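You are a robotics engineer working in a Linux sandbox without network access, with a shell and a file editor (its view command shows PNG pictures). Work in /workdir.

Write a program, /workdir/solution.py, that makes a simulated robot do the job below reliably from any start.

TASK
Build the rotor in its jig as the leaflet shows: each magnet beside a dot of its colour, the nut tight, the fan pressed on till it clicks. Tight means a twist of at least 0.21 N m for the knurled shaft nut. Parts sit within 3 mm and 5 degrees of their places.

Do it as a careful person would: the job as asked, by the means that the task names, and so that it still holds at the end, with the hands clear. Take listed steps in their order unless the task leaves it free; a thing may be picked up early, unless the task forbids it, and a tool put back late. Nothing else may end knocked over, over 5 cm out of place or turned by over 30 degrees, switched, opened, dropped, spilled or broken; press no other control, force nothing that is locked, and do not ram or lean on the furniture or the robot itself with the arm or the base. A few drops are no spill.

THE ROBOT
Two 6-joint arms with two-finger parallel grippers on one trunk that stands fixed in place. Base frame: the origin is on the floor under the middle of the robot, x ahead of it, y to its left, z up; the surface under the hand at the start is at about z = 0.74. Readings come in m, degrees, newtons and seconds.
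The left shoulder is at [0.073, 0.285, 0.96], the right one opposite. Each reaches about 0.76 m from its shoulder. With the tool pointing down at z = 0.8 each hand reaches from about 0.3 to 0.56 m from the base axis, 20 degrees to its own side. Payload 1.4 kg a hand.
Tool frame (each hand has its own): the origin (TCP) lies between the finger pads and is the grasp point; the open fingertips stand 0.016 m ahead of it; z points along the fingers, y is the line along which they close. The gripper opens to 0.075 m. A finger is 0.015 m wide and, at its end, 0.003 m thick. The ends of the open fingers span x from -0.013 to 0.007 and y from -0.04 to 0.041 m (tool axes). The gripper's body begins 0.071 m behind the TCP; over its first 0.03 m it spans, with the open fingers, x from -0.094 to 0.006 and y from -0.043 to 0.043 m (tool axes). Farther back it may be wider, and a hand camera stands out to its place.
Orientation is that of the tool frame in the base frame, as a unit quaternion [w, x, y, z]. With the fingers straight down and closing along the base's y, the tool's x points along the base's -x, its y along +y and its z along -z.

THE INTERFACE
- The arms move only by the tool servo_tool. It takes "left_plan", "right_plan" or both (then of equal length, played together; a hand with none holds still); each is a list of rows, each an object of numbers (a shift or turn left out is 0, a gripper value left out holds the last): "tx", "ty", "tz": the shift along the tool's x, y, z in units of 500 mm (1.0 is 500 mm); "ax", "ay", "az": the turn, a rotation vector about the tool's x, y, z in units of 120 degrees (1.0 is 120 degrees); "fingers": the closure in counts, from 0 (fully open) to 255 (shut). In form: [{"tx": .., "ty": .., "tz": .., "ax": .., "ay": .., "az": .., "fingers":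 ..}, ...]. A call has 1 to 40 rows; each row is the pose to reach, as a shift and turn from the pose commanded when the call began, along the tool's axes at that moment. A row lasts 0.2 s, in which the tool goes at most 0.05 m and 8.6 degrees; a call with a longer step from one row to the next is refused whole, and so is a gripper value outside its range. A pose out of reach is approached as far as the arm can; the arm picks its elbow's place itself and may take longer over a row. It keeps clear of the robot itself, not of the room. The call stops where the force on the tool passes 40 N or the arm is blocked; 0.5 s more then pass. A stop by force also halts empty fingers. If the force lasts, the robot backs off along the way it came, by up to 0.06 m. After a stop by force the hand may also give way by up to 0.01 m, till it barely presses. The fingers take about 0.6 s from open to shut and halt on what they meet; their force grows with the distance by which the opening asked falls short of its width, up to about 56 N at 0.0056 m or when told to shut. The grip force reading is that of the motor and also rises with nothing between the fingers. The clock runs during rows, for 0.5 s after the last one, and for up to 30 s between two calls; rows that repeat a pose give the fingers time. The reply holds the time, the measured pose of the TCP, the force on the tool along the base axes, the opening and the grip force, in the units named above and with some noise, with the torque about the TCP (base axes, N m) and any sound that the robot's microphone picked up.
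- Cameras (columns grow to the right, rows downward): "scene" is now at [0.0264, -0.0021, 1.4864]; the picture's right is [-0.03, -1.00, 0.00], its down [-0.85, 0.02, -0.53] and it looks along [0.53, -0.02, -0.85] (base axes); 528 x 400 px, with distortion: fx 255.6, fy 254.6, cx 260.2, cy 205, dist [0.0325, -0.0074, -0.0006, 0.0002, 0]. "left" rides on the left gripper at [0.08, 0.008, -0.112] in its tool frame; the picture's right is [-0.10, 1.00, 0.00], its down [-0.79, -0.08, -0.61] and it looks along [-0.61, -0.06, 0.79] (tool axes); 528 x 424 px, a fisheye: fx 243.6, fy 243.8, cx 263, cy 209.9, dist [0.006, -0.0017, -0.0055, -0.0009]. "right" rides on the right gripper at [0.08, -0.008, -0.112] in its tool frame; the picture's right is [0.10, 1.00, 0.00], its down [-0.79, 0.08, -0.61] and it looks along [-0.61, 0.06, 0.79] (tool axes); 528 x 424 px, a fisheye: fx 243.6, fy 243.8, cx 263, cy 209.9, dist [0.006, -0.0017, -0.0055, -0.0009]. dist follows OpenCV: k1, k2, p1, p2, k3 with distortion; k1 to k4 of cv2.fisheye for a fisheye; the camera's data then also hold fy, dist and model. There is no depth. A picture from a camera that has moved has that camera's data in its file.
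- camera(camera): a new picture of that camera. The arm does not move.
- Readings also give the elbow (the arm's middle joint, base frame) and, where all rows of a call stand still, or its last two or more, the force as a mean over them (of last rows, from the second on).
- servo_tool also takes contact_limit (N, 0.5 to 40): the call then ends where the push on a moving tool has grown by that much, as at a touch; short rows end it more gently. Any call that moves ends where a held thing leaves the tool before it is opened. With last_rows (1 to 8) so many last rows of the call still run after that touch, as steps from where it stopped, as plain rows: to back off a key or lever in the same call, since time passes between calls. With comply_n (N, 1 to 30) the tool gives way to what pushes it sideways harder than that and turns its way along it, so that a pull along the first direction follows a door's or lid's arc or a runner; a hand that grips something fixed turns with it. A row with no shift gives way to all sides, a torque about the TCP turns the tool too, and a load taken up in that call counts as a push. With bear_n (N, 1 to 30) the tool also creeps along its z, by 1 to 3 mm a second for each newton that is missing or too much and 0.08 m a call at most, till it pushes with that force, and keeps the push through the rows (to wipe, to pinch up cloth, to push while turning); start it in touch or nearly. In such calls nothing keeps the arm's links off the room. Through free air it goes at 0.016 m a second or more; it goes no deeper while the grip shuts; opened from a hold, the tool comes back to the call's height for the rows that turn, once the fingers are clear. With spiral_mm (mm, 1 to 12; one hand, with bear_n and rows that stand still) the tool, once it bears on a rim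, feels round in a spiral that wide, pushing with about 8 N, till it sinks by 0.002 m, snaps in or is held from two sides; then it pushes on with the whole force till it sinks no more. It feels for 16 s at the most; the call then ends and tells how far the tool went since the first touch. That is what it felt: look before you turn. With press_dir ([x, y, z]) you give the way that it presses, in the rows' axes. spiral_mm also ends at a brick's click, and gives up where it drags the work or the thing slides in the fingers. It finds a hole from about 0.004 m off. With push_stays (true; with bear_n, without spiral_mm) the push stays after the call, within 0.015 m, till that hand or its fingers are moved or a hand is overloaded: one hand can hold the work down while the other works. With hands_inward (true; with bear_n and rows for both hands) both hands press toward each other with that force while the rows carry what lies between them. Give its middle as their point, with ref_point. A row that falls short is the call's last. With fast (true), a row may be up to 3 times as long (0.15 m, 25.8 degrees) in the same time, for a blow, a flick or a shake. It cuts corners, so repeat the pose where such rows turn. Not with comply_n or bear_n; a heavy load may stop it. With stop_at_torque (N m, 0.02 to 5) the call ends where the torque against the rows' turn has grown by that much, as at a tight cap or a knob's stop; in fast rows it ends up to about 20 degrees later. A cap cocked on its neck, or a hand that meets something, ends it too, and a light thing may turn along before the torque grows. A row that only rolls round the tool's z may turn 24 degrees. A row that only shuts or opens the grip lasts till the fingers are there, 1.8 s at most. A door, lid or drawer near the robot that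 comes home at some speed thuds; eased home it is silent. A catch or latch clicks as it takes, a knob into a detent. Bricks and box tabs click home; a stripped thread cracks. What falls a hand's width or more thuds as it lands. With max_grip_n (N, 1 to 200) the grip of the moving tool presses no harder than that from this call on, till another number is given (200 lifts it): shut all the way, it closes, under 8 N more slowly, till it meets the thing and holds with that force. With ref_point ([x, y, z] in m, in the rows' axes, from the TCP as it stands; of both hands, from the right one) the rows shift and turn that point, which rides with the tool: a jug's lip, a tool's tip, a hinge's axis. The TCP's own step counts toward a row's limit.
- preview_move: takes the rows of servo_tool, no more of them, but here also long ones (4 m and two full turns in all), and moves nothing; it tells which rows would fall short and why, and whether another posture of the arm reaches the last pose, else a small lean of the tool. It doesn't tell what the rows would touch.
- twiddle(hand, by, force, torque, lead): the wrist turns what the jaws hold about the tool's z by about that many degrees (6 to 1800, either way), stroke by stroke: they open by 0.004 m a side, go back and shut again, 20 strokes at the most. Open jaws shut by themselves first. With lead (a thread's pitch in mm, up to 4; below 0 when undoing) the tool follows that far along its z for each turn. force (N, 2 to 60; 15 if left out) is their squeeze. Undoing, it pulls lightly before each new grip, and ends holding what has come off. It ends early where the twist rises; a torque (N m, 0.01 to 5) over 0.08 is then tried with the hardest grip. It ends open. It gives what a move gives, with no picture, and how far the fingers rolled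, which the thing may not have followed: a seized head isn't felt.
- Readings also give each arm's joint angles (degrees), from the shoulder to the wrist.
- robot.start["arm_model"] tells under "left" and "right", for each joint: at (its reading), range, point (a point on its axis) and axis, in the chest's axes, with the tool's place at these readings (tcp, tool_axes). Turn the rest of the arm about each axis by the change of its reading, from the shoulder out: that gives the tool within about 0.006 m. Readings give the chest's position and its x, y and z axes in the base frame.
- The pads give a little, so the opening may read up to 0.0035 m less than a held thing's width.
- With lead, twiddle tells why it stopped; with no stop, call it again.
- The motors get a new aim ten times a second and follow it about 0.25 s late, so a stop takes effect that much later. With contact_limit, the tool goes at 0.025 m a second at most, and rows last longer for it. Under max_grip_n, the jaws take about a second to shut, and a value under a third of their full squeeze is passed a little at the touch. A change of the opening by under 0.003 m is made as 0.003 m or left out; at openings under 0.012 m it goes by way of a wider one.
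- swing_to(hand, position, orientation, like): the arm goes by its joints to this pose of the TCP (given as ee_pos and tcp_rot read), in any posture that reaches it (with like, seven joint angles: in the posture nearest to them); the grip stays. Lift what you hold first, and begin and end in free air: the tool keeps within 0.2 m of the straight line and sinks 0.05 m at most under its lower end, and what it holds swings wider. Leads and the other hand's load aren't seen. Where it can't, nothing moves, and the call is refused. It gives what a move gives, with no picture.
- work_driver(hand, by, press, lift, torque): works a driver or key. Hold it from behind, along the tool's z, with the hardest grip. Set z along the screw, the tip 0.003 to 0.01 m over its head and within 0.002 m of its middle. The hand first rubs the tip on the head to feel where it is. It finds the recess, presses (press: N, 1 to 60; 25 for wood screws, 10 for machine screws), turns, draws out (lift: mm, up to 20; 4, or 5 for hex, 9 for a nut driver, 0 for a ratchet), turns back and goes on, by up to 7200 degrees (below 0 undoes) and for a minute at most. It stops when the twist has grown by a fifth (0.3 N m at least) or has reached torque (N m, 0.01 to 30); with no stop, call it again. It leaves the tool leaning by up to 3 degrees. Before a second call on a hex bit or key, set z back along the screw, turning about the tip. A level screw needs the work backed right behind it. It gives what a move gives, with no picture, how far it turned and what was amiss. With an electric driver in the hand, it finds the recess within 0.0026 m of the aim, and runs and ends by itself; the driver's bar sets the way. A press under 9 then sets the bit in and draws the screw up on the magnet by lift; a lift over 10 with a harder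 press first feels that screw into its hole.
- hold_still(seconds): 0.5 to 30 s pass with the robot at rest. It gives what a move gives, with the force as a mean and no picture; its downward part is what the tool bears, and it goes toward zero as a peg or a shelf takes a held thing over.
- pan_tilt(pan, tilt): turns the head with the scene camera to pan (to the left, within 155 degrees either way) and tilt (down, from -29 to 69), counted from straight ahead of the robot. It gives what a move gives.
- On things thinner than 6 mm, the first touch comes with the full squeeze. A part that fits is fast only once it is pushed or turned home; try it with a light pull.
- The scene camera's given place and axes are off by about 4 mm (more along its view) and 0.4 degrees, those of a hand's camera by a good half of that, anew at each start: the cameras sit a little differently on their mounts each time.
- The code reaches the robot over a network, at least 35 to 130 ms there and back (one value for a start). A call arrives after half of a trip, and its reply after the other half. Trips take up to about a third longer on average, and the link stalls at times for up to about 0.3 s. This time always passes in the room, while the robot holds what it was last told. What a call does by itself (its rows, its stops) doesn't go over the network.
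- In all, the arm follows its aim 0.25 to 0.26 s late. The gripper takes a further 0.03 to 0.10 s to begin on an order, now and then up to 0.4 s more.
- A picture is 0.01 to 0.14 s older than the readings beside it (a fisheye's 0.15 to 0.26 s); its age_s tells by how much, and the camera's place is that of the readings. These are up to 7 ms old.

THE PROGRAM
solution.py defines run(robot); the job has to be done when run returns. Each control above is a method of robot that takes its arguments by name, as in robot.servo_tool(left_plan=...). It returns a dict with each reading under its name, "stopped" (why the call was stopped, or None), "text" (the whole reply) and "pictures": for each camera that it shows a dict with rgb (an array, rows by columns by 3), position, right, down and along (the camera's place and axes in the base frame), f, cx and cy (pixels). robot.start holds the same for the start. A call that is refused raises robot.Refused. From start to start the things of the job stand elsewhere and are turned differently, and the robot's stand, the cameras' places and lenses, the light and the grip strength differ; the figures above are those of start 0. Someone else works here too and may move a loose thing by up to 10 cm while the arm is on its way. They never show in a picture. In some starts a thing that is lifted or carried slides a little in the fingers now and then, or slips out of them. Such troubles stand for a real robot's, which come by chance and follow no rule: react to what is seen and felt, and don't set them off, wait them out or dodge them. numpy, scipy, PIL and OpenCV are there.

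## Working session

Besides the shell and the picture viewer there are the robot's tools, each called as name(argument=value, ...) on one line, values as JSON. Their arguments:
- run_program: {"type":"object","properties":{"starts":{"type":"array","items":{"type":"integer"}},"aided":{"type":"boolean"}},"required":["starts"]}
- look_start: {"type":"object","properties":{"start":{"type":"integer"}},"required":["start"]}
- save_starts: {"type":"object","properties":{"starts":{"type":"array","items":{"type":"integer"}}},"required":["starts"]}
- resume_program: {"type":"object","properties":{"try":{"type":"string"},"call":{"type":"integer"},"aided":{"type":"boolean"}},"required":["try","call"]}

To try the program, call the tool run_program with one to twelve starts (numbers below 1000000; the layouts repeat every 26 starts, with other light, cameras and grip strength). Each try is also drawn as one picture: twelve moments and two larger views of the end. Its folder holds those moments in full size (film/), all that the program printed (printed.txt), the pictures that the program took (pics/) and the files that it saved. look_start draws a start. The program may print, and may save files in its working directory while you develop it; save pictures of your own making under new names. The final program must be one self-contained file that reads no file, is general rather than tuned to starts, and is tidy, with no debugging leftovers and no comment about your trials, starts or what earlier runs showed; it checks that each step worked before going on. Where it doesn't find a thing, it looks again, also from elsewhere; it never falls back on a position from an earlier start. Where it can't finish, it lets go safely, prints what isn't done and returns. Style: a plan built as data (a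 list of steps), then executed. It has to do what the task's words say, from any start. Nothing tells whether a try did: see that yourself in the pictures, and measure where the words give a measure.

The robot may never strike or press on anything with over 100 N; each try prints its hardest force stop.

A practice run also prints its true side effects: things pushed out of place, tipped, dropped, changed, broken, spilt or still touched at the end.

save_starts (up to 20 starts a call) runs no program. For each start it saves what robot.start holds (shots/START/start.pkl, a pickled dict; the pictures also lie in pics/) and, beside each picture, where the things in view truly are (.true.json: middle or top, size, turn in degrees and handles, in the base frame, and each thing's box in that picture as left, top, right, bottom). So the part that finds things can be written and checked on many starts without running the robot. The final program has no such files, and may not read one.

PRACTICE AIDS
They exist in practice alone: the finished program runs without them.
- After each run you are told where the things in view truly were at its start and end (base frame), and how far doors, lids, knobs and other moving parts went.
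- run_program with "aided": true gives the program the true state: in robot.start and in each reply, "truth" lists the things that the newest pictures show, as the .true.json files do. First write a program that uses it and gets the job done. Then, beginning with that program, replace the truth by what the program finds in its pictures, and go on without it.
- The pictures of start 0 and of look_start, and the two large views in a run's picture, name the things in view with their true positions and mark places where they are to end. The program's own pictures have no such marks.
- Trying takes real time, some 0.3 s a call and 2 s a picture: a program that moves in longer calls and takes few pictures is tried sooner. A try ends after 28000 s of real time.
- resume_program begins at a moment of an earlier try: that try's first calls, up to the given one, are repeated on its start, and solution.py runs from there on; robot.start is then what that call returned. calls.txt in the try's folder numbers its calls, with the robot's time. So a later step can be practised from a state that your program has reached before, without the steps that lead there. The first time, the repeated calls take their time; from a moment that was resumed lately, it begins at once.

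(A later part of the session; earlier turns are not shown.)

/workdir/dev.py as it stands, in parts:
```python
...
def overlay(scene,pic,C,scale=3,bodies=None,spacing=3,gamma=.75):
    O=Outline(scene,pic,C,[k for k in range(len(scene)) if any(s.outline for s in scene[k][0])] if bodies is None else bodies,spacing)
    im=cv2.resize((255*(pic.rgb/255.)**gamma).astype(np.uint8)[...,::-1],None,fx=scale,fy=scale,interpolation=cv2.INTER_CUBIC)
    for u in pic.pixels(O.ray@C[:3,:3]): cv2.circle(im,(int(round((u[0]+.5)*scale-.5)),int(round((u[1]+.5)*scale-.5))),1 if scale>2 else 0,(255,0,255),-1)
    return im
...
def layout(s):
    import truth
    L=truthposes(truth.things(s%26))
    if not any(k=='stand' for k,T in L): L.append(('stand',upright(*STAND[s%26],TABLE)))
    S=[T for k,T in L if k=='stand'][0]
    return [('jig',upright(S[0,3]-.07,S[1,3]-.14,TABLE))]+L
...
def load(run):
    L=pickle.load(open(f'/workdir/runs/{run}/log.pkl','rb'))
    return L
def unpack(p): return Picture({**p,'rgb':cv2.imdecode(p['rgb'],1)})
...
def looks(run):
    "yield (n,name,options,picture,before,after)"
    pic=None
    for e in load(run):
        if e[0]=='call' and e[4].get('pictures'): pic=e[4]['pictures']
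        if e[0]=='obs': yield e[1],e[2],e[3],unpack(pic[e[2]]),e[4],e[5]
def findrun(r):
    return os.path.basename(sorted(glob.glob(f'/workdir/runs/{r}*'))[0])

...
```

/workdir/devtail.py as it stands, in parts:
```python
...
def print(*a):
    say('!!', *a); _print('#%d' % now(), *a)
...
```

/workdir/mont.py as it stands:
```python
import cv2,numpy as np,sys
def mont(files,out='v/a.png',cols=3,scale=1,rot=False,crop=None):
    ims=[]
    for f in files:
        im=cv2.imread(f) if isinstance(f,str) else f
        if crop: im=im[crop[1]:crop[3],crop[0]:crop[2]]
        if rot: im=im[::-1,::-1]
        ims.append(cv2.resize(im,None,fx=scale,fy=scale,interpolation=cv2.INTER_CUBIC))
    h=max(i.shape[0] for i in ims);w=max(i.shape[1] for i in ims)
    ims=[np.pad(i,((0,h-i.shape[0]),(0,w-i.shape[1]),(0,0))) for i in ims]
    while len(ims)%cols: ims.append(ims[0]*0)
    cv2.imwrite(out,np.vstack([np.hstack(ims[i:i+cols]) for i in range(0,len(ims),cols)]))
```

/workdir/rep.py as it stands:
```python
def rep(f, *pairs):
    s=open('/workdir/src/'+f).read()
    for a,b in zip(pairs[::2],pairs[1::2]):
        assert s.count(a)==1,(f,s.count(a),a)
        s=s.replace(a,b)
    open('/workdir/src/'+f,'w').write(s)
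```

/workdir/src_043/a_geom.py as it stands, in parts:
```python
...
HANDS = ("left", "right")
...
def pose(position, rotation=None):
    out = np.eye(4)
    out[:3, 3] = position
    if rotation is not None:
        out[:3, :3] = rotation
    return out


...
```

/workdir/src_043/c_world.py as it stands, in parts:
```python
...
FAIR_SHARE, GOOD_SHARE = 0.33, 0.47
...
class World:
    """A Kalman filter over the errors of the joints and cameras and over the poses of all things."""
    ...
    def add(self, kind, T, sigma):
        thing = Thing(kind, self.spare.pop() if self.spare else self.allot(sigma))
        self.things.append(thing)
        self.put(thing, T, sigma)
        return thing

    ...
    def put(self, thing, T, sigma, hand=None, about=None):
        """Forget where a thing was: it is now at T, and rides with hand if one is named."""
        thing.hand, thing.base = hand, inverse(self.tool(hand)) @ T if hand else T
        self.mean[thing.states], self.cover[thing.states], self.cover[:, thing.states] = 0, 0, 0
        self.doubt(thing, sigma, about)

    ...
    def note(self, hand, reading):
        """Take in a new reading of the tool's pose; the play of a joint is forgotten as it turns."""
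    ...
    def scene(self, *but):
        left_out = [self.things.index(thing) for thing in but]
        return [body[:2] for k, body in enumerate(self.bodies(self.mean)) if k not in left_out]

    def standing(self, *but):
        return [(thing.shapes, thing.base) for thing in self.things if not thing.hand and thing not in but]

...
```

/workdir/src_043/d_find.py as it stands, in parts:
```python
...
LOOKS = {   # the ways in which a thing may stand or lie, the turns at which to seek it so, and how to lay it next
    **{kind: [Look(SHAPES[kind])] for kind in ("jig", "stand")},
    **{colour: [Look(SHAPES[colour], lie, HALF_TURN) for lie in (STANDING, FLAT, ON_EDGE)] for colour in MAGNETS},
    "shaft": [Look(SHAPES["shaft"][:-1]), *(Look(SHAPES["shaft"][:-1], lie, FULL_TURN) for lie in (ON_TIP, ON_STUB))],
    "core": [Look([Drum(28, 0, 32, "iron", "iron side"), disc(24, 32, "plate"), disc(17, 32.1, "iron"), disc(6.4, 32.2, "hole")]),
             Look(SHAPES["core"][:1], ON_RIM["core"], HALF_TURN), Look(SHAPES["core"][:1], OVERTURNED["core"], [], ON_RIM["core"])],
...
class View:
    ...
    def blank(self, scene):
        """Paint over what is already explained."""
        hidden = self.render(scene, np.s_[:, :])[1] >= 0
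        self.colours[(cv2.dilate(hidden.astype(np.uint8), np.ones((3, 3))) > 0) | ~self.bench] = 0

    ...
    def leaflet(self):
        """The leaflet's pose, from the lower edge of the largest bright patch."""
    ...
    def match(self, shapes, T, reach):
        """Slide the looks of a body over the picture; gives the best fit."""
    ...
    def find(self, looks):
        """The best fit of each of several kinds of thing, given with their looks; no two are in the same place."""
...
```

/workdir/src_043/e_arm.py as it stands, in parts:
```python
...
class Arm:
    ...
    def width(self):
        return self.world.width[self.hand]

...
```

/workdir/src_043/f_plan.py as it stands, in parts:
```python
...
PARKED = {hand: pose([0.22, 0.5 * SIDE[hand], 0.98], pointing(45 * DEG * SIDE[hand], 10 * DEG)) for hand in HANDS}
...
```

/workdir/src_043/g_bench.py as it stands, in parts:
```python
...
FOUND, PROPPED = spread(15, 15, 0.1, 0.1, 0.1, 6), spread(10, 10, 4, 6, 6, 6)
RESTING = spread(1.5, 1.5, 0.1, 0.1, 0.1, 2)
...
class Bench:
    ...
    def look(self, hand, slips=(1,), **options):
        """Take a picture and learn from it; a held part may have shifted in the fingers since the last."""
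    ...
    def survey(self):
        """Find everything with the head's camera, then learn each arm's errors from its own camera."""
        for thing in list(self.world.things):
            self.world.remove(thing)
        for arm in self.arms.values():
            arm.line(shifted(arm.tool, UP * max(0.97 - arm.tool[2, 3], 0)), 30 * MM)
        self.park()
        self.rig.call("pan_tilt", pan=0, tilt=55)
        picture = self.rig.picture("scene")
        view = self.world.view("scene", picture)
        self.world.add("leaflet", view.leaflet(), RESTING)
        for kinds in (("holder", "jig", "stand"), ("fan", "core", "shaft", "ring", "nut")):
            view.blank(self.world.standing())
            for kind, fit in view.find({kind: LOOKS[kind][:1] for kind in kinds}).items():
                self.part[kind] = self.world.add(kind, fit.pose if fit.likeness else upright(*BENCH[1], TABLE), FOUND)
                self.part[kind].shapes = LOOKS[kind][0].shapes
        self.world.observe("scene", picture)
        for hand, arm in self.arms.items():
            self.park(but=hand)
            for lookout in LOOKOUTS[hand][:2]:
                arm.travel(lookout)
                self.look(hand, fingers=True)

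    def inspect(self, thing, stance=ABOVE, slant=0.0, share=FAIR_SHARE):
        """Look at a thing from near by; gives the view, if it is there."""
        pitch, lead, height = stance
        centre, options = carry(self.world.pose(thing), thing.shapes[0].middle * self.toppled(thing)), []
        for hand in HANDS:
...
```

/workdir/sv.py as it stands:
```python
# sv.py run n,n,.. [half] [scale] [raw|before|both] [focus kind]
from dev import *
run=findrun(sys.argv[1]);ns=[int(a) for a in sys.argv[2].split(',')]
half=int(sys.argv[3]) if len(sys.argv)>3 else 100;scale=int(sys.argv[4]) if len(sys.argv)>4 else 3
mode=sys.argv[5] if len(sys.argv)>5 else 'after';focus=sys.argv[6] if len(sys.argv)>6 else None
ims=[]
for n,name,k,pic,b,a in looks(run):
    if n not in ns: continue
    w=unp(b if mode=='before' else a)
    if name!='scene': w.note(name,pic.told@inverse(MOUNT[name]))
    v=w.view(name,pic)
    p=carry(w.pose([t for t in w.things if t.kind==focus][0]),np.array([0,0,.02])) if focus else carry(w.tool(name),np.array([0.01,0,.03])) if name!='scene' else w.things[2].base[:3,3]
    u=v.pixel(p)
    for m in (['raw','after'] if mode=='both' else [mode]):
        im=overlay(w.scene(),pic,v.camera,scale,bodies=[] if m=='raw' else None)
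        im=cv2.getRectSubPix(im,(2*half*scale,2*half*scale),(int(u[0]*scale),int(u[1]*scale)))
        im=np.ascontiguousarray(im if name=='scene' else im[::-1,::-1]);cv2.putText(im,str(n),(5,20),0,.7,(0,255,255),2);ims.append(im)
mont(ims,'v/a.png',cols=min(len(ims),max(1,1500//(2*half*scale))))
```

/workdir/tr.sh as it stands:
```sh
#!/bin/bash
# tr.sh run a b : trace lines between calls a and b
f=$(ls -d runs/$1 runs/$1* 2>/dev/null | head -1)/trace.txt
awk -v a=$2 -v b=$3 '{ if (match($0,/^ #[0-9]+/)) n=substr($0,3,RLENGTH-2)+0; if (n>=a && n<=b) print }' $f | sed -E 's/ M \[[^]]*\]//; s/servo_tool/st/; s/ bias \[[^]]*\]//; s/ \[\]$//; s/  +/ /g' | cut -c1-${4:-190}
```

run_program(starts=[1,7,16,17,20,21,22,23,24,25,26,35], aided=true)

```text
start 1: the program ran to its end; ended at 1060 s after 721 calls; force stops 0; side effects: none; picture: runs/043_start1/film.png
truly, at the start (base frame, m): collared shaft middle [0.442, 0.198, 0.797], turned -151.0 degrees; slotted core middle [0.498, 0.067, 0.756], turned -99.0 degrees; brass end ring middle [0.65, -0.15, 0.747], turned 98.0 degrees; red magnet middle [0.45, -0.26, 0.761], turned -112.0 degrees; blue magnet middle [0.432, -0.304, 0.761], turned -112.0 degrees; red magnet middle [0.414, -0.347, 0.761], turned -112.0 degrees; blue magnet middle [0.494, -0.278, 0.761], turned -112.0 degrees; red magnet middle [0.477, -0.322, 0.761], turned -112.0 degrees; blue magnet middle [0.459, -0.365, 0.761], turned -112.0 degrees; knurled shaft nut middle [0.588, -0.253, 0.746], turned 127.0 degrees; cooling fan middle [0.784, -0.278, 0.747], turned 12.0 degrees; magnet holder middle [0.454, -0.313, 0.747], turned -112.0 degrees; shaft holder middle [0.605, 0.04, 0.754], turned -90.0 degrees
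truly, at the end (base frame, m): collared shaft middle [0.535, -0.1, 0.814], turned -95.0 degrees; slotted core middle [0.535, -0.1, 0.811], turned -96.0 degrees; brass end ring middle [0.535, -0.1, 0.833], turned 106.0 degrees; red magnet middle [0.543, -0.119, 0.811], turned -155.0 degrees; blue magnet middle [0.527, -0.081, 0.811], turned -156.0 degrees; blue magnet middle [0.524, -0.117, 0.811], turned -36.0 degrees; red magnet middle [0.515, -0.098, 0.811], turned -96.0 degrees; blue magnet middle [0.555, -0.102, 0.811], turned -95.0 degrees; knurled shaft nut middle [0.535, -0.1, 0.846], turned 155.0 degrees; cooling fan middle [0.535, -0.1, 0.862], turned 56.0 degrees; magnet holder middle [0.456, -0.314, 0.747], turned -111.0 degrees
#721 done, twist 0.34 t 1060.3

start 7: the program ran to its end; ended at 1209 s after 787 calls; force stops 0; side effects: none; picture: runs/043_start7/film.png
truly, at the start (base frame, m): collared shaft middle [0.344, 0.137, 0.797], turned -103.0 degrees; slotted core middle [0.413, 0.029, 0.756], turned 6.0 degrees; brass end ring middle [0.511, 0.432, 0.747], turned -93.0 degrees; red magnet middle [0.453, -0.067, 0.761], turned -72.0 degrees; blue magnet middle [0.468, -0.112, 0.761], turned -72.0 degrees; red magnet middle [0.483, -0.156, 0.761], turned -72.0 degrees; blue magnet middle [0.498, -0.052, 0.761], turned -72.0 degrees; red magnet middle [0.513, -0.097, 0.761], turned -72.0 degrees; blue magnet middle [0.528, -0.141, 0.761], turned -72.0 degrees; knurled shaft nut middle [0.667, 0.012, 0.746], turned -144.0 degrees; cooling fan middle [0.656, -0.08, 0.747], turned 173.0 degrees; magnet holder middle [0.491, -0.104, 0.747], turned -72.0 degrees; shaft holder middle [0.655, 0.24, 0.754], turned -90.0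 degrees
truly, at the end (base frame, m): collared shaft middle [0.585, 0.1, 0.814], turned -90.0 degrees; slotted core middle [0.585, 0.1, 0.811], turned -90.0 degrees; brass end ring middle [0.585, 0.1, 0.833], turned -168.0 degrees; knurled shaft nut middle [0.585, 0.1, 0.846], turned -158.0 degrees; cooling fan middle [0.585, 0.1, 0.862], turned 158.0 degrees
#787 done, twist 0.42 t 1208.6

start 16: the program ran to its end; ended at 1062 s after 497 calls; force stops 0; side effects: none; picture: runs/043_start16/film.png
truly, at the start (base frame, m): collared shaft middle [0.591, 0.272, 0.797], turned 2.0 degrees; slotted core middle [0.363, -0.08, 0.756], turned 60.0 degrees; brass end ring middle [0.452, 0.068, 0.747], turned -72.0 degrees; red magnet middle [0.435, -0.215, 0.761], turned -83.0 degrees; blue magnet middle [0.44, -0.261, 0.761], turned -83.0 degrees; red magnet middle [0.446, -0.308, 0.761], turned -83.0 degrees; blue magnet middle [0.482, -0.209, 0.761], turned -83.0 degrees; red magnet middle [0.488, -0.256, 0.761], turned -83.0 degrees; blue magnet middle [0.493, -0.302, 0.761], turned -83.0 degrees; knurled shaft nut middle [0.721, -0.096, 0.746], turned 56.0 degrees; cooling fan middle [0.649, -0.275, 0.747], turned 6.0 degrees; shaft holder middle [0.605, 0.04, 0.754], turned -90.0 degrees; magnet holder middle [0.464, -0.259, 0.747], turned -83.0 degrees
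truly, at the end (base frame, m): collared shaft middle [0.591, 0.272, 0.797], turned 2.0 degrees; slotted core middle [0.363, -0.08, 0.756], turned 60.0 degrees; brass end ring middle [0.452, 0.068, 0.747], turned -72.0 degrees; red magnet middle [0.435, -0.215, 0.761], turned -83.0 degrees; blue magnet middle [0.44, -0.261, 0.761], turned -83.0 degrees; red magnet middle [0.446, -0.308, 0.761], turned -83.0 degrees; blue magnet middle [0.482, -0.209, 0.761], turned -83.0 degrees; red magnet middle [0.488, -0.256, 0.761], turned -83.0 degrees; blue magnet middle [0.493, -0.302, 0.761], turned -83.0 degrees; knurled shaft nut middle [0.721, -0.096, 0.746], turned 56.0 degrees; cooling fan middle [0.649, -0.275, 0.747], turned 6.0 degrees; magnet holder middle [0.464, -0.259, 0.747], turned -83.0 degrees
#107 set the shaft into the jig: the shaft can't be found
#203 set the shaft into the jig: the shaft can't be found
#299 set the shaft into the jig: the shaft can't be found
#395 set the shaft into the jig: the shaft can't be found
#491 set the shaft into the jig: the shaft can't be found
#497 NOT DONE set the shaft into the jig

start 17: the program ran to its end; ended at 1102 s after 720 calls; force stops 0; side effects: none; picture: runs/043_start17/film.png
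truly, at the start (base frame, m): collared shaft middle [0.338, 0.176, 0.797], turned -56.0 degrees; slotted core middle [0.436, -0.02, 0.756], turned 26.0 degrees; brass end ring middle [0.617, 0.292, 0.747], turned 139.0 degrees; red magnet middle [0.399, -0.159, 0.761], turned -71.0 degrees; blue magnet middle [0.415, -0.203, 0.761], turned -71.0 degrees; red magnet middle [0.43, -0.248, 0.761], turned -71.0 degrees; blue magnet middle [0.445, -0.144, 0.761], turned -71.0 degrees; red magnet middle [0.46, -0.188, 0.761], turned -71.0 degrees; blue magnet middle [0.475, -0.232, 0.761], turned -71.0 degrees; knurled shaft nut middle [0.64, -0.102, 0.746], turned 60.0 degrees; cooling fan middle [0.556, -0.122, 0.747], turned 69.0 degrees; magnet holder middle [0.437, -0.196, 0.747], turned -71.0 degrees; shaft holder middle [0.605, 0.14, 0.754], turned -90.0 degrees
truly, at the end (base frame, m): collared shaft middle [0.535, 0.0, 0.814], turned -91.0 degrees; slotted core middle [0.535, 0.0, 0.811], turned -91.0 degrees; brass end ring middle [0.535, 0.0, 0.833], turned 77.0 degrees; knurled shaft nut middle [0.535, 0.0, 0.846], turned 50.0 degrees; cooling fan middle [0.535, 0.0, 0.862], turned 38.0 degrees; magnet holder middle [0.44, -0.196, 0.747], turned -70.0 degrees
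#321 lay the end ring on: the ring isn't where it was
#720 done, twist 0.37 t 1102.0

start 20: the program ran to its end; ended at 1101 s after 744 calls; force stops 0; side effects: none; picture: runs/043_start20/film.png
truly, at the start (base frame, m): collared shaft middle [0.573, 0.154, 0.797], turned 127.0 degrees; slotted core middle [0.443, 0.037, 0.756], turned -81.0 degrees; brass end ring middle [0.34, 0.052, 0.747], turned 4.0 degrees; red magnet middle [0.493, -0.217, 0.761], turned -85.0 degrees; blue magnet middle [0.497, -0.263, 0.761], turned -85.0 degrees; red magnet middle [0.502, -0.31, 0.761], turned -85.0 degrees; blue magnet middle [0.541, -0.212, 0.761], turned -85.0 degrees; red magnet middle [0.545, -0.259, 0.761], turned -85.0 degrees; blue magnet middle [0.549, -0.306, 0.761], turned -85.0 degrees; knurled shaft nut middle [0.623, -0.159, 0.746], turned -2.0 degrees; cooling fan middle [0.661, -0.254, 0.747], turned -131.0 degrees; magnet holder middle [0.521, -0.261, 0.747], turned -85.0 degrees; shaft holder middle [0.605, 0.04, 0.754], turned -90.0 degrees
truly, at the end (base frame, m): collared shaft middle [0.535, -0.1, 0.814], turned -91.0 degrees; slotted core middle [0.535, -0.1, 0.811], turned -91.0 degrees; brass end ring middle [0.535, -0.101, 0.833], turned 3.0 degrees; red magnet middle [0.515, -0.1, 0.811], turned -92.0 degrees; blue magnet middle [0.526, -0.082, 0.811], turned -152.0 degrees; red magnet middle [0.546, -0.083, 0.811], turned -32.0 degrees; blue magnet middle [0.556, -0.101, 0.811], turned -92.0 degrees; knurled shaft nut middle [0.535, -0.1, 0.846], turned -30.0 degrees; cooling fan middle [0.535, -0.1, 0.862], turned -102.0 degrees
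#744 done, twist 0.34 t 1101.1

start 21: the program ran to its end; ended at 1014 s after 678 calls; force stops 0; side effects: none; picture: runs/043_start21/film.png
truly, at the start (base frame, m): collared shaft middle [0.37, 0.159, 0.797], turned -155.0 degrees; slotted core middle [0.597, -0.066, 0.756], turned -137.0 degrees; brass end ring middle [0.521, 0.345, 0.747], turned -72.0 degrees; red magnet middle [0.336, 0.026, 0.761], turned -96.0 degrees; blue magnet middle [0.331, -0.021, 0.761], turned -96.0 degrees; red magnet middle [0.326, -0.067, 0.761], turned -96.0 degrees; blue magnet middle [0.384, 0.021, 0.761], turned -96.0 degrees; red magnet middle [0.379, -0.026, 0.761], turned -96.0 degrees; blue magnet middle [0.374, -0.072, 0.761], turned -96.0 degrees; knurled shaft nut middle [0.596, 0.09, 0.746], turned 175.0 degrees; cooling fan middle [0.553, -0.195, 0.747], turned -52.0 degrees; magnet holder middle [0.355, -0.023, 0.747], turned -96.0 degrees; shaft holder middle [0.555, 0.24, 0.754], turned -90.0 degrees
truly, at the end (base frame, m): collared shaft middle [0.485, 0.1, 0.814], turned -92.0 degrees; slotted core middle [0.485, 0.1, 0.811], turned -93.0 degrees; brass end ring middle [0.485, 0.1, 0.833], turned -59.0 degrees; knurled shaft nut middle [0.485, 0.1, 0.846], turned -153.0 degrees; cooling fan middle [0.485, 0.1, 0.862], turned -54.0 degrees
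#678 done, twist 0.40 t 1014.0

start 22: the program ran to its end; ended at 1764 s after 1195 calls; force stops 8, the hardest at 76 N; side effects: none; picture: runs/043_start22/film.png
truly, at the start (base frame, m): collared shaft middle [0.317, 0.12, 0.797], turned 102.0 degrees; slotted core middle [0.416, -0.014, 0.756], turned -96.0 degrees; brass end ring middle [0.439, 0.258, 0.747], turned -23.0 degrees; red magnet middle [0.428, -0.149, 0.761], turned -93.0 degrees; blue magnet middle [0.426, -0.196, 0.761], turned -93.0 degrees; red magnet middle [0.423, -0.243, 0.761], turned -93.0 degrees; blue magnet middle [0.476, -0.151, 0.761], turned -93.0 degrees; red magnet middle [0.474, -0.198, 0.761], turned -93.0 degrees; blue magnet middle [0.471, -0.245, 0.761], turned -93.0 degrees; knurled shaft nut middle [0.56, -0.213, 0.746], turned -88.0 degrees; cooling fan middle [0.62, -0.312, 0.747], turned -145.0 degrees; magnet holder middle [0.45, -0.197, 0.747], turned -93.0 degrees; shaft holder middle [0.605, 0.14, 0.754], turned -90.0 degrees
truly, at the end (base frame, m): collared shaft middle [0.677, 0.115, 0.76], turned -89.0 degrees; slotted core middle [0.454, -0.044, 0.768], turned 173.0 degrees; brass end ring middle [0.52, 0.213, 0.747], turned -30.0 degrees; red magnet middle [0.432, -0.154, 0.761], turned -94.0 degrees; blue magnet middle [0.429, -0.2, 0.761], turned -94.0 degrees; red magnet middle [0.426, -0.247, 0.761], turned -94.0 degrees; blue magnet middle [0.481, -0.157, 0.761], turned -95.0 degrees; red magnet middle [0.477, -0.204, 0.761], turned -95.0 degrees; blue magnet middle [0.474, -0.25, 0.761], turned -94.0 degrees; knurled shaft nut middle [0.56, -0.213, 0.746], turned -88.0 degrees; cooling fan middle [0.62, -0.312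, 0.747], turned -145.0 degrees
it at 51 N (the readings are from after the stop); the commanded pose is now the measured one
#773 letting go: the shaft won't go on
#1040 letting go: stopped in row 2 (left hand): the arm was blocked (forearm on something outside); the commanded pose is now the measured one
#1057 letting go: stopped in row 5 (left hand): the arm was blocked (forearm on something outside); the commanded pose is now the measured one
#1072 set the shaft into the jig: the shaft isn't where it was
#1078 letting go: stopped in row 8 (left hand): the force on the tool passed its limit at 66 N (the readings are from after the stop); the commanded pose is now the measured one
#1085 letting go: stopped in row 7 (left hand): the force on the tool passed its limit at 45 N (the readings are from after the stop); the commanded pose is now the measured one
#1144 letting go: the shaft won't go on
#1146 set the shaft into the jig: stopped in row 4 (left hand): the force on the tool passed its limit at 66 N (the readings are from after the stop) (hand on the robot's body); the commanded pose is now the measured one
#1149 letting go: stopped in row 4 (left hand): the arm was blocked (arm near the robot's body); the commanded pose is now the measured one
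#1149 letting go: swing_to was refused: it found no way there; nothing moved
#1151 letting go: stopped in row 2 (left hand): the arm was blocked (arm near the robot's body); the commanded pose is now the measured one
#1151 set the shaft into the jig: swing_to was refused: it found no way there; nothing moved
#1153 letting go: stopped in row 2 (left hand): the arm was blocked (arm near the robot's body); the commanded pose is now the measured one
#1153 letting go: swing_to was refused: it found no way there; nothing moved
#1155 letting go: stopped in row 2 (left hand): the arm was blocked (arm near the robot's body); the commanded pose is now the measured one
#1155 set the shaft into the jig: swing_to was refused: it found no way there; nothing moved
#1157 letting go: stopped in row 2 (left hand): the arm was blocked (arm near the robot's body); the commanded pose is now the measured one
#1160 letting go: stopped in row 2 (left hand): the arm was blocked (arm near the robot's body); the commanded pose is now the measured one
#1187 letting go: stopped in row 12 (left hand): the force on the tool passed its limit at 45 N (the readings are from after the stop); the commanded pose is now the measured one
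#1191 NOT DONE set the shaft into the jig

start 23: the program ran to its end; ended at 1792 s after 1124 calls; force stops 0; side effects: none; picture: runs/043_start23/film.png
truly, at the start (base frame, m): collared shaft middle [0.483, 0.225, 0.797], turned -161.0 degrees; slotted core middle [0.488, 0.314, 0.756], turned -3.0 degrees; brass end ring middle [0.427, 0.075, 0.747], turned -18.0 degrees; red magnet middle [0.481, -0.112, 0.761], turned -113.0 degrees; blue magnet middle [0.463, -0.156, 0.761], turned -113.0 degrees; red magnet middle [0.444, -0.199, 0.761], turned -113.0 degrees; blue magnet middle [0.526, -0.131, 0.761], turned -113.0 degrees; red magnet middle [0.507, -0.175, 0.761], turned -113.0 degrees; blue magnet middle [0.488, -0.218, 0.761], turned -113.0 degrees; knurled shaft nut middle [0.671, 0.022, 0.746], turned 67.0 degrees; cooling fan middle [0.631, -0.099, 0.747], turned 59.0 degrees
truly, at the end (base frame, m): collared shaft middle [0.535, 0.05, 0.814], turned -91.0 degrees; slotted core middle [0.535, 0.05, 0.811], turned -91.0 degrees; brass end ring middle [0.535, 0.05, 0.833], turned -50.0 degrees; knurled shaft nut middle [0.535, 0.05, 0.846], turned 44.0 degrees; cooling fan middle [0.535, 0.05, 0.862], turned 72.0 degrees
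#75 slide the core onto the shaft: the core slipped out of the fingers
#166 slide the core onto the shaft: the core slipped out of the fingers
#306 slide the core onto the shaft: the core slipped out of the fingers
#389 slide the core onto the shaft: the core slipped out of the fingers
#1124 done, twist 0.40 t 1792.1

start 24: the program ran to its end; ended at 1302 s after 878 calls; force stops 0; side effects: none; picture: runs/043_start24/film.png
truly, at the start (base frame, m): collared shaft middle [0.631, -0.041, 0.797], turned 177.0 degrees; slotted core middle [0.441, 0.01, 0.756], turned 148.0 degrees; brass end ring middle [0.564, 0.236, 0.747], turned 128.0 degrees; red magnet middle [0.375, -0.165, 0.761], turned -54.0 degrees; blue magnet middle [0.403, -0.203, 0.761], turned -54.0 degrees; red magnet middle [0.431, -0.241, 0.761], turned -54.0 degrees; blue magnet middle [0.414, -0.137, 0.761], turned -54.0 degrees; red magnet middle [0.442, -0.174, 0.761], turned -54.0 degrees; blue magnet middle [0.469, -0.212, 0.761], turned -54.0 degrees; knurled shaft nut middle [0.614, -0.129, 0.746], turned 44.0 degrees; cooling fan middle [0.577, -0.241, 0.747], turned 76.0 degrees; magnet holder middle [0.422, -0.189, 0.747], turned -54.0 degrees; shaft holder middle [0.605, 0.04, 0.754], turned -90.0 degrees
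truly, at the end (base frame, m): collared shaft middle [0.535, -0.1, 0.814], turned -91.0 degrees; slotted core middle [0.535, -0.1, 0.811], turned -91.0 degrees; brass end ring middle [0.535, -0.1, 0.833], turned 54.0 degrees; knurled shaft nut middle [0.535, -0.1, 0.846], turned -25.0 degrees; cooling fan middle [0.535, -0.1, 0.862], turned 61.0 degrees; magnet holder middle [0.423, -0.188, 0.747], turned -54.0 degrees
#226 put a magnet into slot 4: the blue slipped out of the fingers
#247 put a magnet into slot 4: the blue isn't where it was
#339 put a magnet into slot 5: the red slipped out of the fingers
#487 lay the end ring on: the ring slipped out of the fingers
#878 done, twist 0.39 t 1301.5

start 25: the program ran to its end; ended at 829 s after 578 calls; force stops 0; side effects: none; picture: runs/043_start25/film.png
truly, at the start (base frame, m): collared shaft middle [0.653, 0.086, 0.797], turned 154.0 degrees; slotted core middle [0.48, 0.18, 0.756], turned -80.0 degrees; brass end ring middle [0.517, 0.33, 0.747], turned -63.0 degrees; red magnet middle [0.342, -0.004, 0.761], turned -73.0 degrees; blue magnet middle [0.356, -0.049, 0.761], turned -73.0 degrees; red magnet middle [0.37, -0.094, 0.761], turned -73.0 degrees; blue magnet middle [0.388, 0.01, 0.761], turned -73.0 degrees; red magnet middle [0.402, -0.035, 0.761], turned -73.0 degrees; blue magnet middle [0.415, -0.08, 0.761], turned -73.0 degrees; knurled shaft nut middle [0.633, 0.013, 0.746], turned 113.0 degrees; cooling fan middle [0.652, -0.07, 0.747], turned 63.0 degrees; magnet holder middle [0.379, -0.042, 0.747], turned -73.0 degrees; shaft holder middle [0.605, 0.19, 0.754], turned -90.0 degrees
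truly, at the end (base frame, m): collared shaft middle [0.535, 0.05, 0.814], turned -87.0 degrees; slotted core middle [0.535, 0.05, 0.811], turned -85.0 degrees; brass end ring middle [0.338, 0.379, 0.747], turned -161.0 degrees; red magnet middle [0.514, 0.048, 0.811], turned -85.0 degrees; red magnet middle [0.543, 0.069, 0.811], turned -25.0 degrees; blue magnet middle [0.526, 0.031, 0.811], turned -25.0 degrees; blue magnet middle [0.523, 0.067, 0.811], turned -145.0 degrees; knurled shaft nut middle [0.633, 0.013, 0.746], turned 113.0 degrees; cooling fan middle [0.652, -0.07, 0.747], turned 63.0 degrees
#31 set the shaft into the jig: the grip missed the shaft
#467 lay the end ring on: the ring slipped out of the fingers
#491 lay the end ring on: the ring slipped out of the fingers
#516 lay the end ring on: the ring slipped out of the fingers
#542 lay the end ring on: the ring slipped out of the fingers
#570 lay the end ring on: the ring slipped out of the fingers
#578 NOT DONE lay the end ring on

start 26: the program ran to its end; ended at 1113 s after 739 calls; force stops 0; side effects: none; picture: runs/043_start26/film.png
truly, at the start (base frame, m): collared shaft middle [0.423, 0.203, 0.797], turned -64.0 degrees; slotted core middle [0.344, 0.042, 0.756], turned -101.0 degrees; brass end ring middle [0.614, -0.154, 0.747], turned -115.0 degrees; red magnet middle [0.402, -0.17, 0.761], turned -71.0 degrees; blue magnet middle [0.417, -0.215, 0.761], turned -71.0 degrees; red magnet middle [0.432, -0.259, 0.761], turned -71.0 degrees; blue magnet middle [0.447, -0.155, 0.761], turned -71.0 degrees; red magnet middle [0.462, -0.199, 0.761], turned -71.0 degrees; blue magnet middle [0.477, -0.244, 0.761], turned -71.0 degrees; knurled shaft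 nut middle [0.589, -0.225, 0.746], turned 67.0 degrees; cooling fan middle [0.665, -0.308, 0.747], turned -167.0 degrees; magnet holder middle [0.439, -0.207, 0.747], turned -71.0 degrees; shaft holder middle [0.605, 0.04, 0.754], turned -90.0 degrees
truly, at the end (base frame, m): collared shaft middle [0.535, -0.1, 0.814], turned -96.0 degrees; slotted core middle [0.535, -0.1, 0.811], turned -97.0 degrees; brass end ring middle [0.535, -0.1, 0.833], turned -138.0 degrees; red magnet middle [0.547, -0.083, 0.811], turned -37.0 degrees; blue magnet middle [0.528, -0.081, 0.811], turned 23.0 degrees; red magnet middle [0.543, -0.119, 0.811], turned 23.0 degrees; blue magnet middle [0.555, -0.102, 0.811], turned -97.0 degrees; red magnet middle [0.515, -0.098, 0.811], turned -97.0 degrees; blue magnet middle [0.523, -0.116, 0.811], turned -37.0 degrees; knurled shaft nut middle [0.535, -0.1, 0.846], turned 80.0 degrees; cooling fan middle [0.535, -0.1, 0.862], turned -125.0 degrees; magnet holder middle [0.439, -0.208, 0.747], turned -72.0 degrees
#79 slide the core onto the shaft: the core slipped out of the fingers
#739 done, twist 0.38 t 1112.9

start 35: the program ran to its end; ended at 1046 s after 719 calls; force stops 0; side effects: none; picture: runs/043_start35/film.png
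truly, at the start (base frame, m): collared shaft middle [0.519, 0.345, 0.797], turned -77.0 degrees; slotted core middle [0.424, 0.107, 0.756], turned -126.0 degrees; brass end ring middle [0.643, 0.009, 0.747], turned -53.0 degrees; red magnet middle [0.394, -0.132, 0.761], turned -84.0 degrees; blue magnet middle [0.399, -0.179, 0.761], turned -84.0 degrees; red magnet middle [0.404, -0.225, 0.761], turned -84.0 degrees; blue magnet middle [0.442, -0.127, 0.761], turned -84.0 degrees; red magnet middle [0.447, -0.174, 0.761], turned -84.0 degrees; blue magnet middle [0.452, -0.22, 0.761], turned -84.0 degrees; knurled shaft nut middle [0.51, -0.173, 0.746], turned -123.0 degrees; cooling fan middle [0.57, -0.314, 0.747], turned 54.0 degrees; magnet holder middle [0.423, -0.176, 0.747], turned -84.0 degrees; shaft holder middle [0.605, 0.14, 0.754], turned -90.0 degrees
truly, at the end (base frame, m): collared shaft middle [0.535, 0.0, 0.814], turned -91.0 degrees; slotted core middle [0.535, 0.0, 0.811], turned -92.0 degrees; brass end ring middle [0.535, 0.0, 0.833], turned -102.0 degrees; knurled shaft nut middle [0.535, 0.0, 0.846], turned -144.0 degrees; cooling fan middle [0.535, 0.0, 0.862], turned 52.0 degrees; magnet holder middle [0.426, -0.177, 0.747], turned -84.0 degrees
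#719 done, twist 0.37 t 1045.5
```

```bash
cd /workdir && ./tr.sh 043_start16 0 50 150 | head -50
```

```text
==== step 0 find the jig and the parts call 0 t 0.0 real 23:10:09
 #7 look s ho100 ji85 st100 co78 sh37 ri54 nu83
 #9 look l [4.5 3.2 4.1] st91 co78 sh12 ri22
 #11 look l [-2.4 -1.7 -2.2] ji88 st86 co86 sh9 ri26
 #14 look r [3.1 7.7 3.2] ho95 ji79 co71 sh5
 #16 look r [ 2.2 -3.1 -3. ] ho100 ji90 st94 fa84 co76 sh2 nu100
 #18 look r [ 1.8 -1.3 0.4] ho97 ji80 st91 fa96 co93 sh2 nu91
==== step 1 set the shaft into the jig call 18 t 31.1 real 23:10:55
 #23 look l [ 0.8 -0.4 -2.1] ho98 ji91 st100 co80 sh20 ri21 nu96
spot shaft True (443.3 68.3 0.0) tilt 0.0,0.0 yaw -0.0 TRUE (591 272 0) tilt 0 yaw 92
 #29 look l [ 0.2 -0. -0.3] ho98 ji93 st97 co80 sh20 ri22 nu88
spot shaft True (474.0 54.3 4.8) tilt -34.0,34.0 yaw -45.0 TRUE (591 272 0) tilt 0 yaw 92
 #31 look l [ 1.3 2.6 -1.9] ho96 ji91 st93 co88 sh17 nu92
 #33 look l [-0.1 -1.9 0.9] ho100 ji87 st100 sh22 ri7 nu92
 #35 look l [ 1.2 2.6 -0.1] ho96 ji93 st100 co81 sh22 ri19 nu96
examined shaft False (474.0 54.3 4.8) tilt -34.0,34.0 yaw -45.0 TRUE (591 272 0) tilt 0 yaw 92
 #37 look l [-0.2 -0.5 -0.3] st84 co87 sh36 ri28
spot shaft True (441.4 82.8 0.0) tilt 0.0,0.0 yaw -49.6 TRUE (591 272 0) tilt 0 yaw 92
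 #39 look l [1.3 1.7 0.1] ho98 ji92 st95 co81 sh20 ri20 nu92
spot shaft True (466.0 51.4 4.8) tilt -20.6,43.4 yaw -64.6 TRUE (591 272 0) tilt 0 yaw 92
 #41 look l [ 0.6 1.9 -0.6] ho93 ji90 st95 co85 sh21 nu92
 #43 look l [-1. -2.2 -0.1] ho100 ji87 st100 sh13 ri7 nu92
 #45 look l [1.6 2.3 0.5] ho96 ji93 st100 co79 sh24 ri21 nu92
examined shaft False (466.0 51.4 4.8) tilt -20.6,43.4 yaw -64.6 TRUE (591 272 0) tilt 0 yaw 92
 #47 look l [-0.9 0.1 -0.5] ji91 st97 co83 sh34 ri30
spot shaft True (450.4 85.6 0.0) tilt 0.0,0.0 yaw -74.6 TRUE (591 272 0) tilt 0 yaw 92
 #49 look l [-0.1 -2.2 0.1] ho96 ji90 st98 co81 sh20 ri21 nu92
spot shaft True (468.7 51.8 4.8) tilt -24.3,41.4 yaw -59.6 TRUE (591 272 0) tilt 0 yaw 92
```

```bash
cd /workdir && python3 sv.py 043_start16 22,24,26,28,30,32 70 3 both shaft
```

```text
Traceback (most recent call last):
  File "/workdir/sv.py", line 18, in <module>
    mont(ims,'v/a.png',cols=min(len(ims),max(1,1500//(2*half*scale))))
    ~~~~^^^^^^^^^^^^^^^^^^^^^^^^^^^^^^^^^^^^^^^^^^^^^^^^^^^^^^^^^^^^^^
  File "/workdir/mont.py", line 9, in mont
    h=max(i.shape[0] for i in ims);w=max(i.shape[1] for i in ims)
ValueError: max() iterable argument is empty
```

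```bash
cd /workdir && cat > t53.py <<'E'
# survey fits on logged scene pictures: t53 run...   (prints likeness matrix and errors)
from dev import *
def scenepic(run):
    for e in load(run):
        if e[0]=='call' and 'scene' in (e[4].get('pictures') or {}): return e
for r in sys.argv[1:]:
    run=findrun(r);e=scenepic(run);pic=unpack(e[4]['pictures']['scene']);w=World()
    for h in HANDS: w.note(h,PARKED[h]);w.width[h]=.075
    view=w.view('scene',pic);w.add('leaflet',view.leaflet(),RESTING);tr=dict(layout(int(run.split('start')[1])))
    out=[]
    for kinds in (("holder", "jig", "stand"), ("fan", "core", "shaft", "ring", "nut")):
        view.blank(w.standing())
        for kind,fit in view.find({kind: LOOKS[kind][:1] for kind in kinds}).items():
            w.add(kind,fit.pose,FOUND).shapes=fit.shapes;out.append('%s %.2f %d'%(kind[:2],fit.likeness,np.linalg.norm(fit.pose[:2,3]-tr[kind][:2,3])*1e3))
    print(run,*out,sep=' | ')
im=overlay(w.scene(),pic,view.camera,4);cv2.imwrite('v/a.png',im[250:1000,500:1600])
E
python3 t53.py 043_start16
```

```text
043_start16 | ho 0.94 4 | ji 0.95 9 | st 0.97 8 | fa 0.96 8 | co 0.87 5 | sh 0.95 251 | ri 0.92 279 | nu 0.71 7
```

View /workdir/v/a.png

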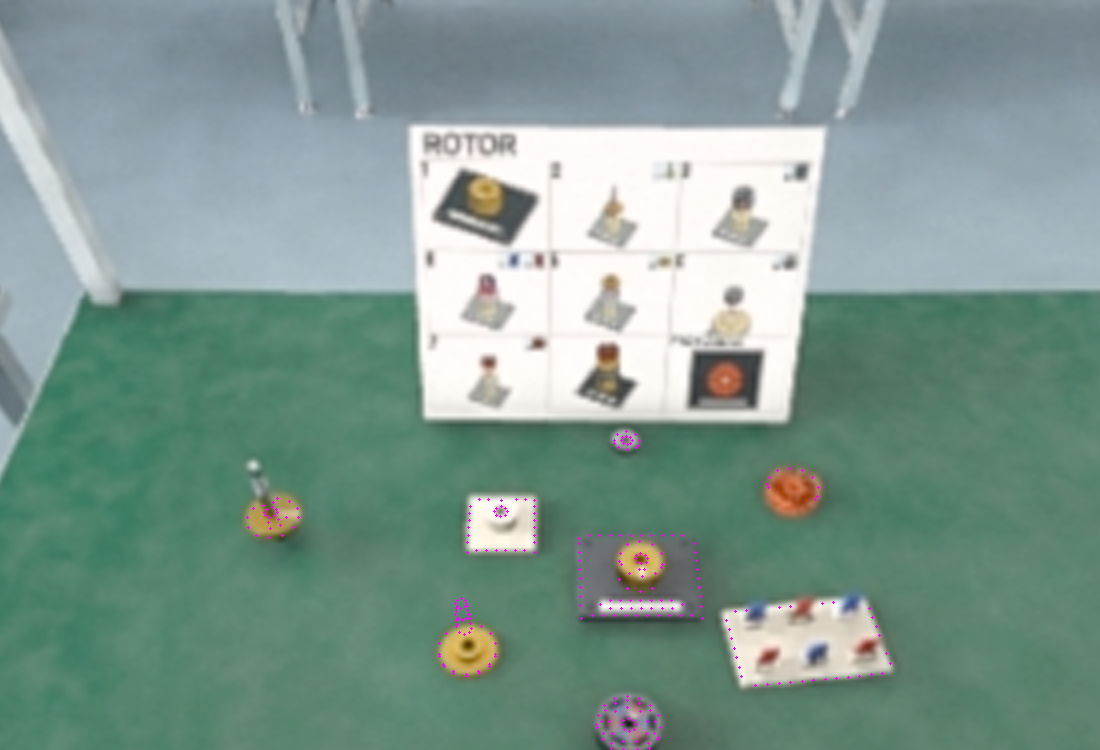

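```bash
cd /workdir && python3 - <<'E'
from rep import rep
rep('g_bench.py','''                self.look(hand, fingers=True)
''','''                self.look(hand, fingers=True)
        shaft, ring = self.part["shaft"], self.part["ring"]
        if not any(self.inspect(thing, share=GOOD_SHARE) for thing in (shaft, ring)):   # from afar they look alike
            for thing, T in ((shaft, ring.base), (ring, shaft.base)):
                self.world.put(thing, view.match(thing.shapes, T, (15, 15)).pose, FOUND)
''')
E
./tr.sh 043_start22 17 110 170 | grep -v "settle" | head -90
```

```text
 #17 look r [ 0.6 -2.5 -0. ] ho100 ji95 st93 fa84 co76 sh66 nu96
 #19 look r [ 1.6 -0.7 -1.4] ho100 ji82 st92 co58 sh65 ri100 nu96
==== step 1 set the shaft into the jig call 19 t 34.3 real 23:10:32
 #23 look l [ 0. 3.8 -0.8] ji94 st89 co84 sh81 ri96
located shaft (325.4 121.2 0.1) tilt 0.0,0.0 yaw -168.0 TRUE (317 120 0) tilt 0 yaw 192 
way shaft 13.1 left cost 1.4 w12 pitch 38 via (614.8 144.8 -0.0) tilt -0.0,0.0 yaw -74.5
 #24 st l 200 F [-1.1, 0.5, 0.2] w 36.0 g 0.0
 #26 look l [ 0.2 0.6 -1.1] ji95 co80 sh57
 #28 look l [0.9 0.7 0.7] ho92 ji91 co76 sh55
 #32 look l [-0.3 0.1 0.1] ho84 ji93 co73 sh51
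 #33 st l 45 F [2.2, 0.5, 1.9] w 10.6 g 41.5
attached shaft (324.0 121.2 0.1) tilt 0.1,0.2 yaw -167.3 TRUE (316 120 0) tilt 0 yaw 192
 #38 look l [-0.7 -3.7 1.2] ji77 st89 sh56 held shaft [ 0.7 -0. 0.4 -0. -0.4 -1.4]
 #40 look l [-0.1 -0.2 0. ] ji78 st86 sh59 held shaft [-0. -0. -0. -0. -0. -0.1]
 #42 look l [0.4 0.2 0.5] ji81 st87 sh64 held shaft [ 0.7 -0.1 -0.1 -0.1 -0.4 0. ]
 feel 24.0 (0, 0, 0) -> [-0.2 0.3 24.2] F [-1.2, -1.1, -0.8] TRUE (605 140 22) tilt 2 yaw -74
 #44 look l [ 0.6 0.1 -0.2] ji80 st93 sh65 held shaft [ 0. -0. -0. -0. -0. -0.]
 feel 19.0 (0, 0, 0) -> [ 0.2 -0.2 18.4] F [-4.9, 1.2, -2.3] TRUE (606 140 16) tilt 2 yaw -74
 #46 look l [ 0.1 -0.8 -0.2] ji84 st96 sh71 held shaft [-0.1 0. -0. -0. 0.1 -0.1]
 feel 10.0 (0, 0, 0) -> [-1.5 -0.2 9.7] F [-0.9, 0.0, -0.9] TRUE (604 140 8) tilt 2 yaw -74
 #48 st l 200 F [-3.9, 0.0, 0.0] w 35.5 g 0.0
 #50 st l 200 F [3.8, -1.1, 0.2] w 74.5 g 0.0
 #52 look l [ 1.3 -2. 2.8] ho100 ji78 st82 co72 sh77 nu91
located shaft (610.7 148.1 6.0) tilt 0.0,0.0 yaw -72.0 TRUE (601 141 8) tilt 0 yaw -74 
way shaft 2.4 left cost 2.4 w12 pitch 45 direct
 #53 st l 200 F [0.3, 0.5, 0.4] w 35.5 g 0.1
 #55 look l [-0.6 0.6 0.9] ji83 st76 co79 sh55
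 #57 look l [1.4 2.6 2. ] ho97 ji66 st87 co70 sh46 nu37
 #59 look l [-0.1 0.1 0.5] ho97 ji63 st82 co68 sh48 nu41
 #60 st l 45 F [2.6, 0.7, 4.9] w 10.6 g 41.9
attached shaft (611.6 148.4 6.3) tilt -0.5,-0.0 yaw -73.8 TRUE (603 141 8) tilt 0 yaw -75
 #65 look l [ 0.6 1.9 -1.3] ji72 st65 sh43 nu90 held shaft [-0.1 -0.5 1.4 -0. -0.4 0.9]
 #65 look l [ 0.1 -0.1 0. ] ji75 st68 sh59 nu100 held shaft [-1.3 -0.5 0.9 -0. -0.1 -0.5]
 #67 look l [0.3 0.2 0. ] ji69 st73 sh55 nu90 held shaft [-0. 0. 0.1 0.1 -0.2 -0.1]
 #71 look l [ 0.6 -0.2 0.7] ji72 st77 sh48 held shaft [-1.9 -0.3 -0. -0.2 1.2 -0.8]
 feel 33.5 (0, 0, 0) -> [ 1.9 0.5 37.1] F [-1.9, 1.4, 3.7] TRUE (535 0 36) tilt 3 yaw 1
 #73 look l [1.8 2.9 0.8] ji68 st88 sh30 held shaft [ 0. 0. -0. 0. 0. 0.]
 feel 28.5 (0, 0, 0) -> [15.8 4.2 36.9] F [2.4, -1.1, 5.7] TRUE (541 2 32) tilt 9 yaw 1
 #76 look l [-0.7 -0.5 -1.8] ji75 st83 sh29 held shaft [-0. -0. -0. -0. 0. 0.]
 #76 look l [ 0.3 0.1 -0.3] ji79 st89 sh54 held shaft [-16.5 -3.9 2.4 -2.7 10.7 -1.2]
 #78 look l [-0.7 0.3 -1.4] ji74 st55 sh18 held shaft [ 0. 0. -0. 0. -0. 0.]
 #81 look l [0.1 0.1 0. ] ji75 st62 sh14 held shaft [ 0. 0. -0. 0. -0. -0.]
 #85 look l [ 0.8 -0.4 1.7] ji75 st64 sh16 held shaft [ 0. 0. -0. 0. 0. -0.]
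 feel 33.5 (0, 0, 0) -> [ 2.4 -1.3 38.1] F [-0.7, -0.1, 0.0] TRUE (529 -3 32) tilt 12 yaw 1
 #87 look l [0.7 0.4 1.1] ji73 st77 sh7 held shaft [ 0. 0. -0. 0. 0. -0.]
 feel 28.5 (0, 0, 0) -> [ 7.5 0.2 37.6] F [-2.0, 0.3, 4.2] TRUE (531 -2 31) tilt 14 yaw 2
 #90 look l [-0.7 0.5 -2.3] ji68 st82 sh5 held shaft [-0. -0. -0. -0. 0. 0.]
 #90 look l [ 0.1 0. -0.1] ji77 st82 sh31 held shaft [ 0. 0. -0. -0. 0. -0.]
 #90 look l [ 0. 0. -0.] ji80 st82 sh33 held shaft [-23.3 -7.7 3.3 -5.3 16.3 0.7]
 #92 look l [0.3 0.8 1.1] ji59 st33 sh5 held shaft [ 0.2 0.1 0. 0. -0. 0. ]
 #101 look l [0.5 0.7 0.4] ji55 st37 sh5 held shaft [ 0.1 0. -0. 0. -0. 0. ]
 #104 look l [1.2 0.5 0.9] ji58 st45 sh5 held shaft [ 0. 0. -0. 0. -0. -0.]
 feel 33.5 (-1.3, 0, 0) -> [ 1.7 0.5 38.8] F [0.0, 0.1, 2.4] TRUE (527 -2 33) tilt 11 yaw 0
 #106 look l [1. 1. 0.9] ji58 st46 sh6 held shaft [ 0. 0. -0. 0. 0. -0.]
 feel 28.5 (-1.3, 0, 0) -> [ 5.9 1.1 38.7] F [-1.3, 1.5, 3.6] TRUE (529 -1 32) tilt 12 yaw 1
 #109 look l [-0.5 0.7 -2.7] ji67 st55 sh9 held shaft [ 0. 0. -0. 0. 0. -0.]
 #109 look l [ 0.2 0. -0.1] ji66 st54 sh31 held shaft [ 0. 0. -0. 0. 0. -0.]
 #109 look l [ 0.1 0. -0. ] ji71 st54 sh36 held shaft [-23.1 -7.1 3.5 -3.3 11.1 4.5]
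```

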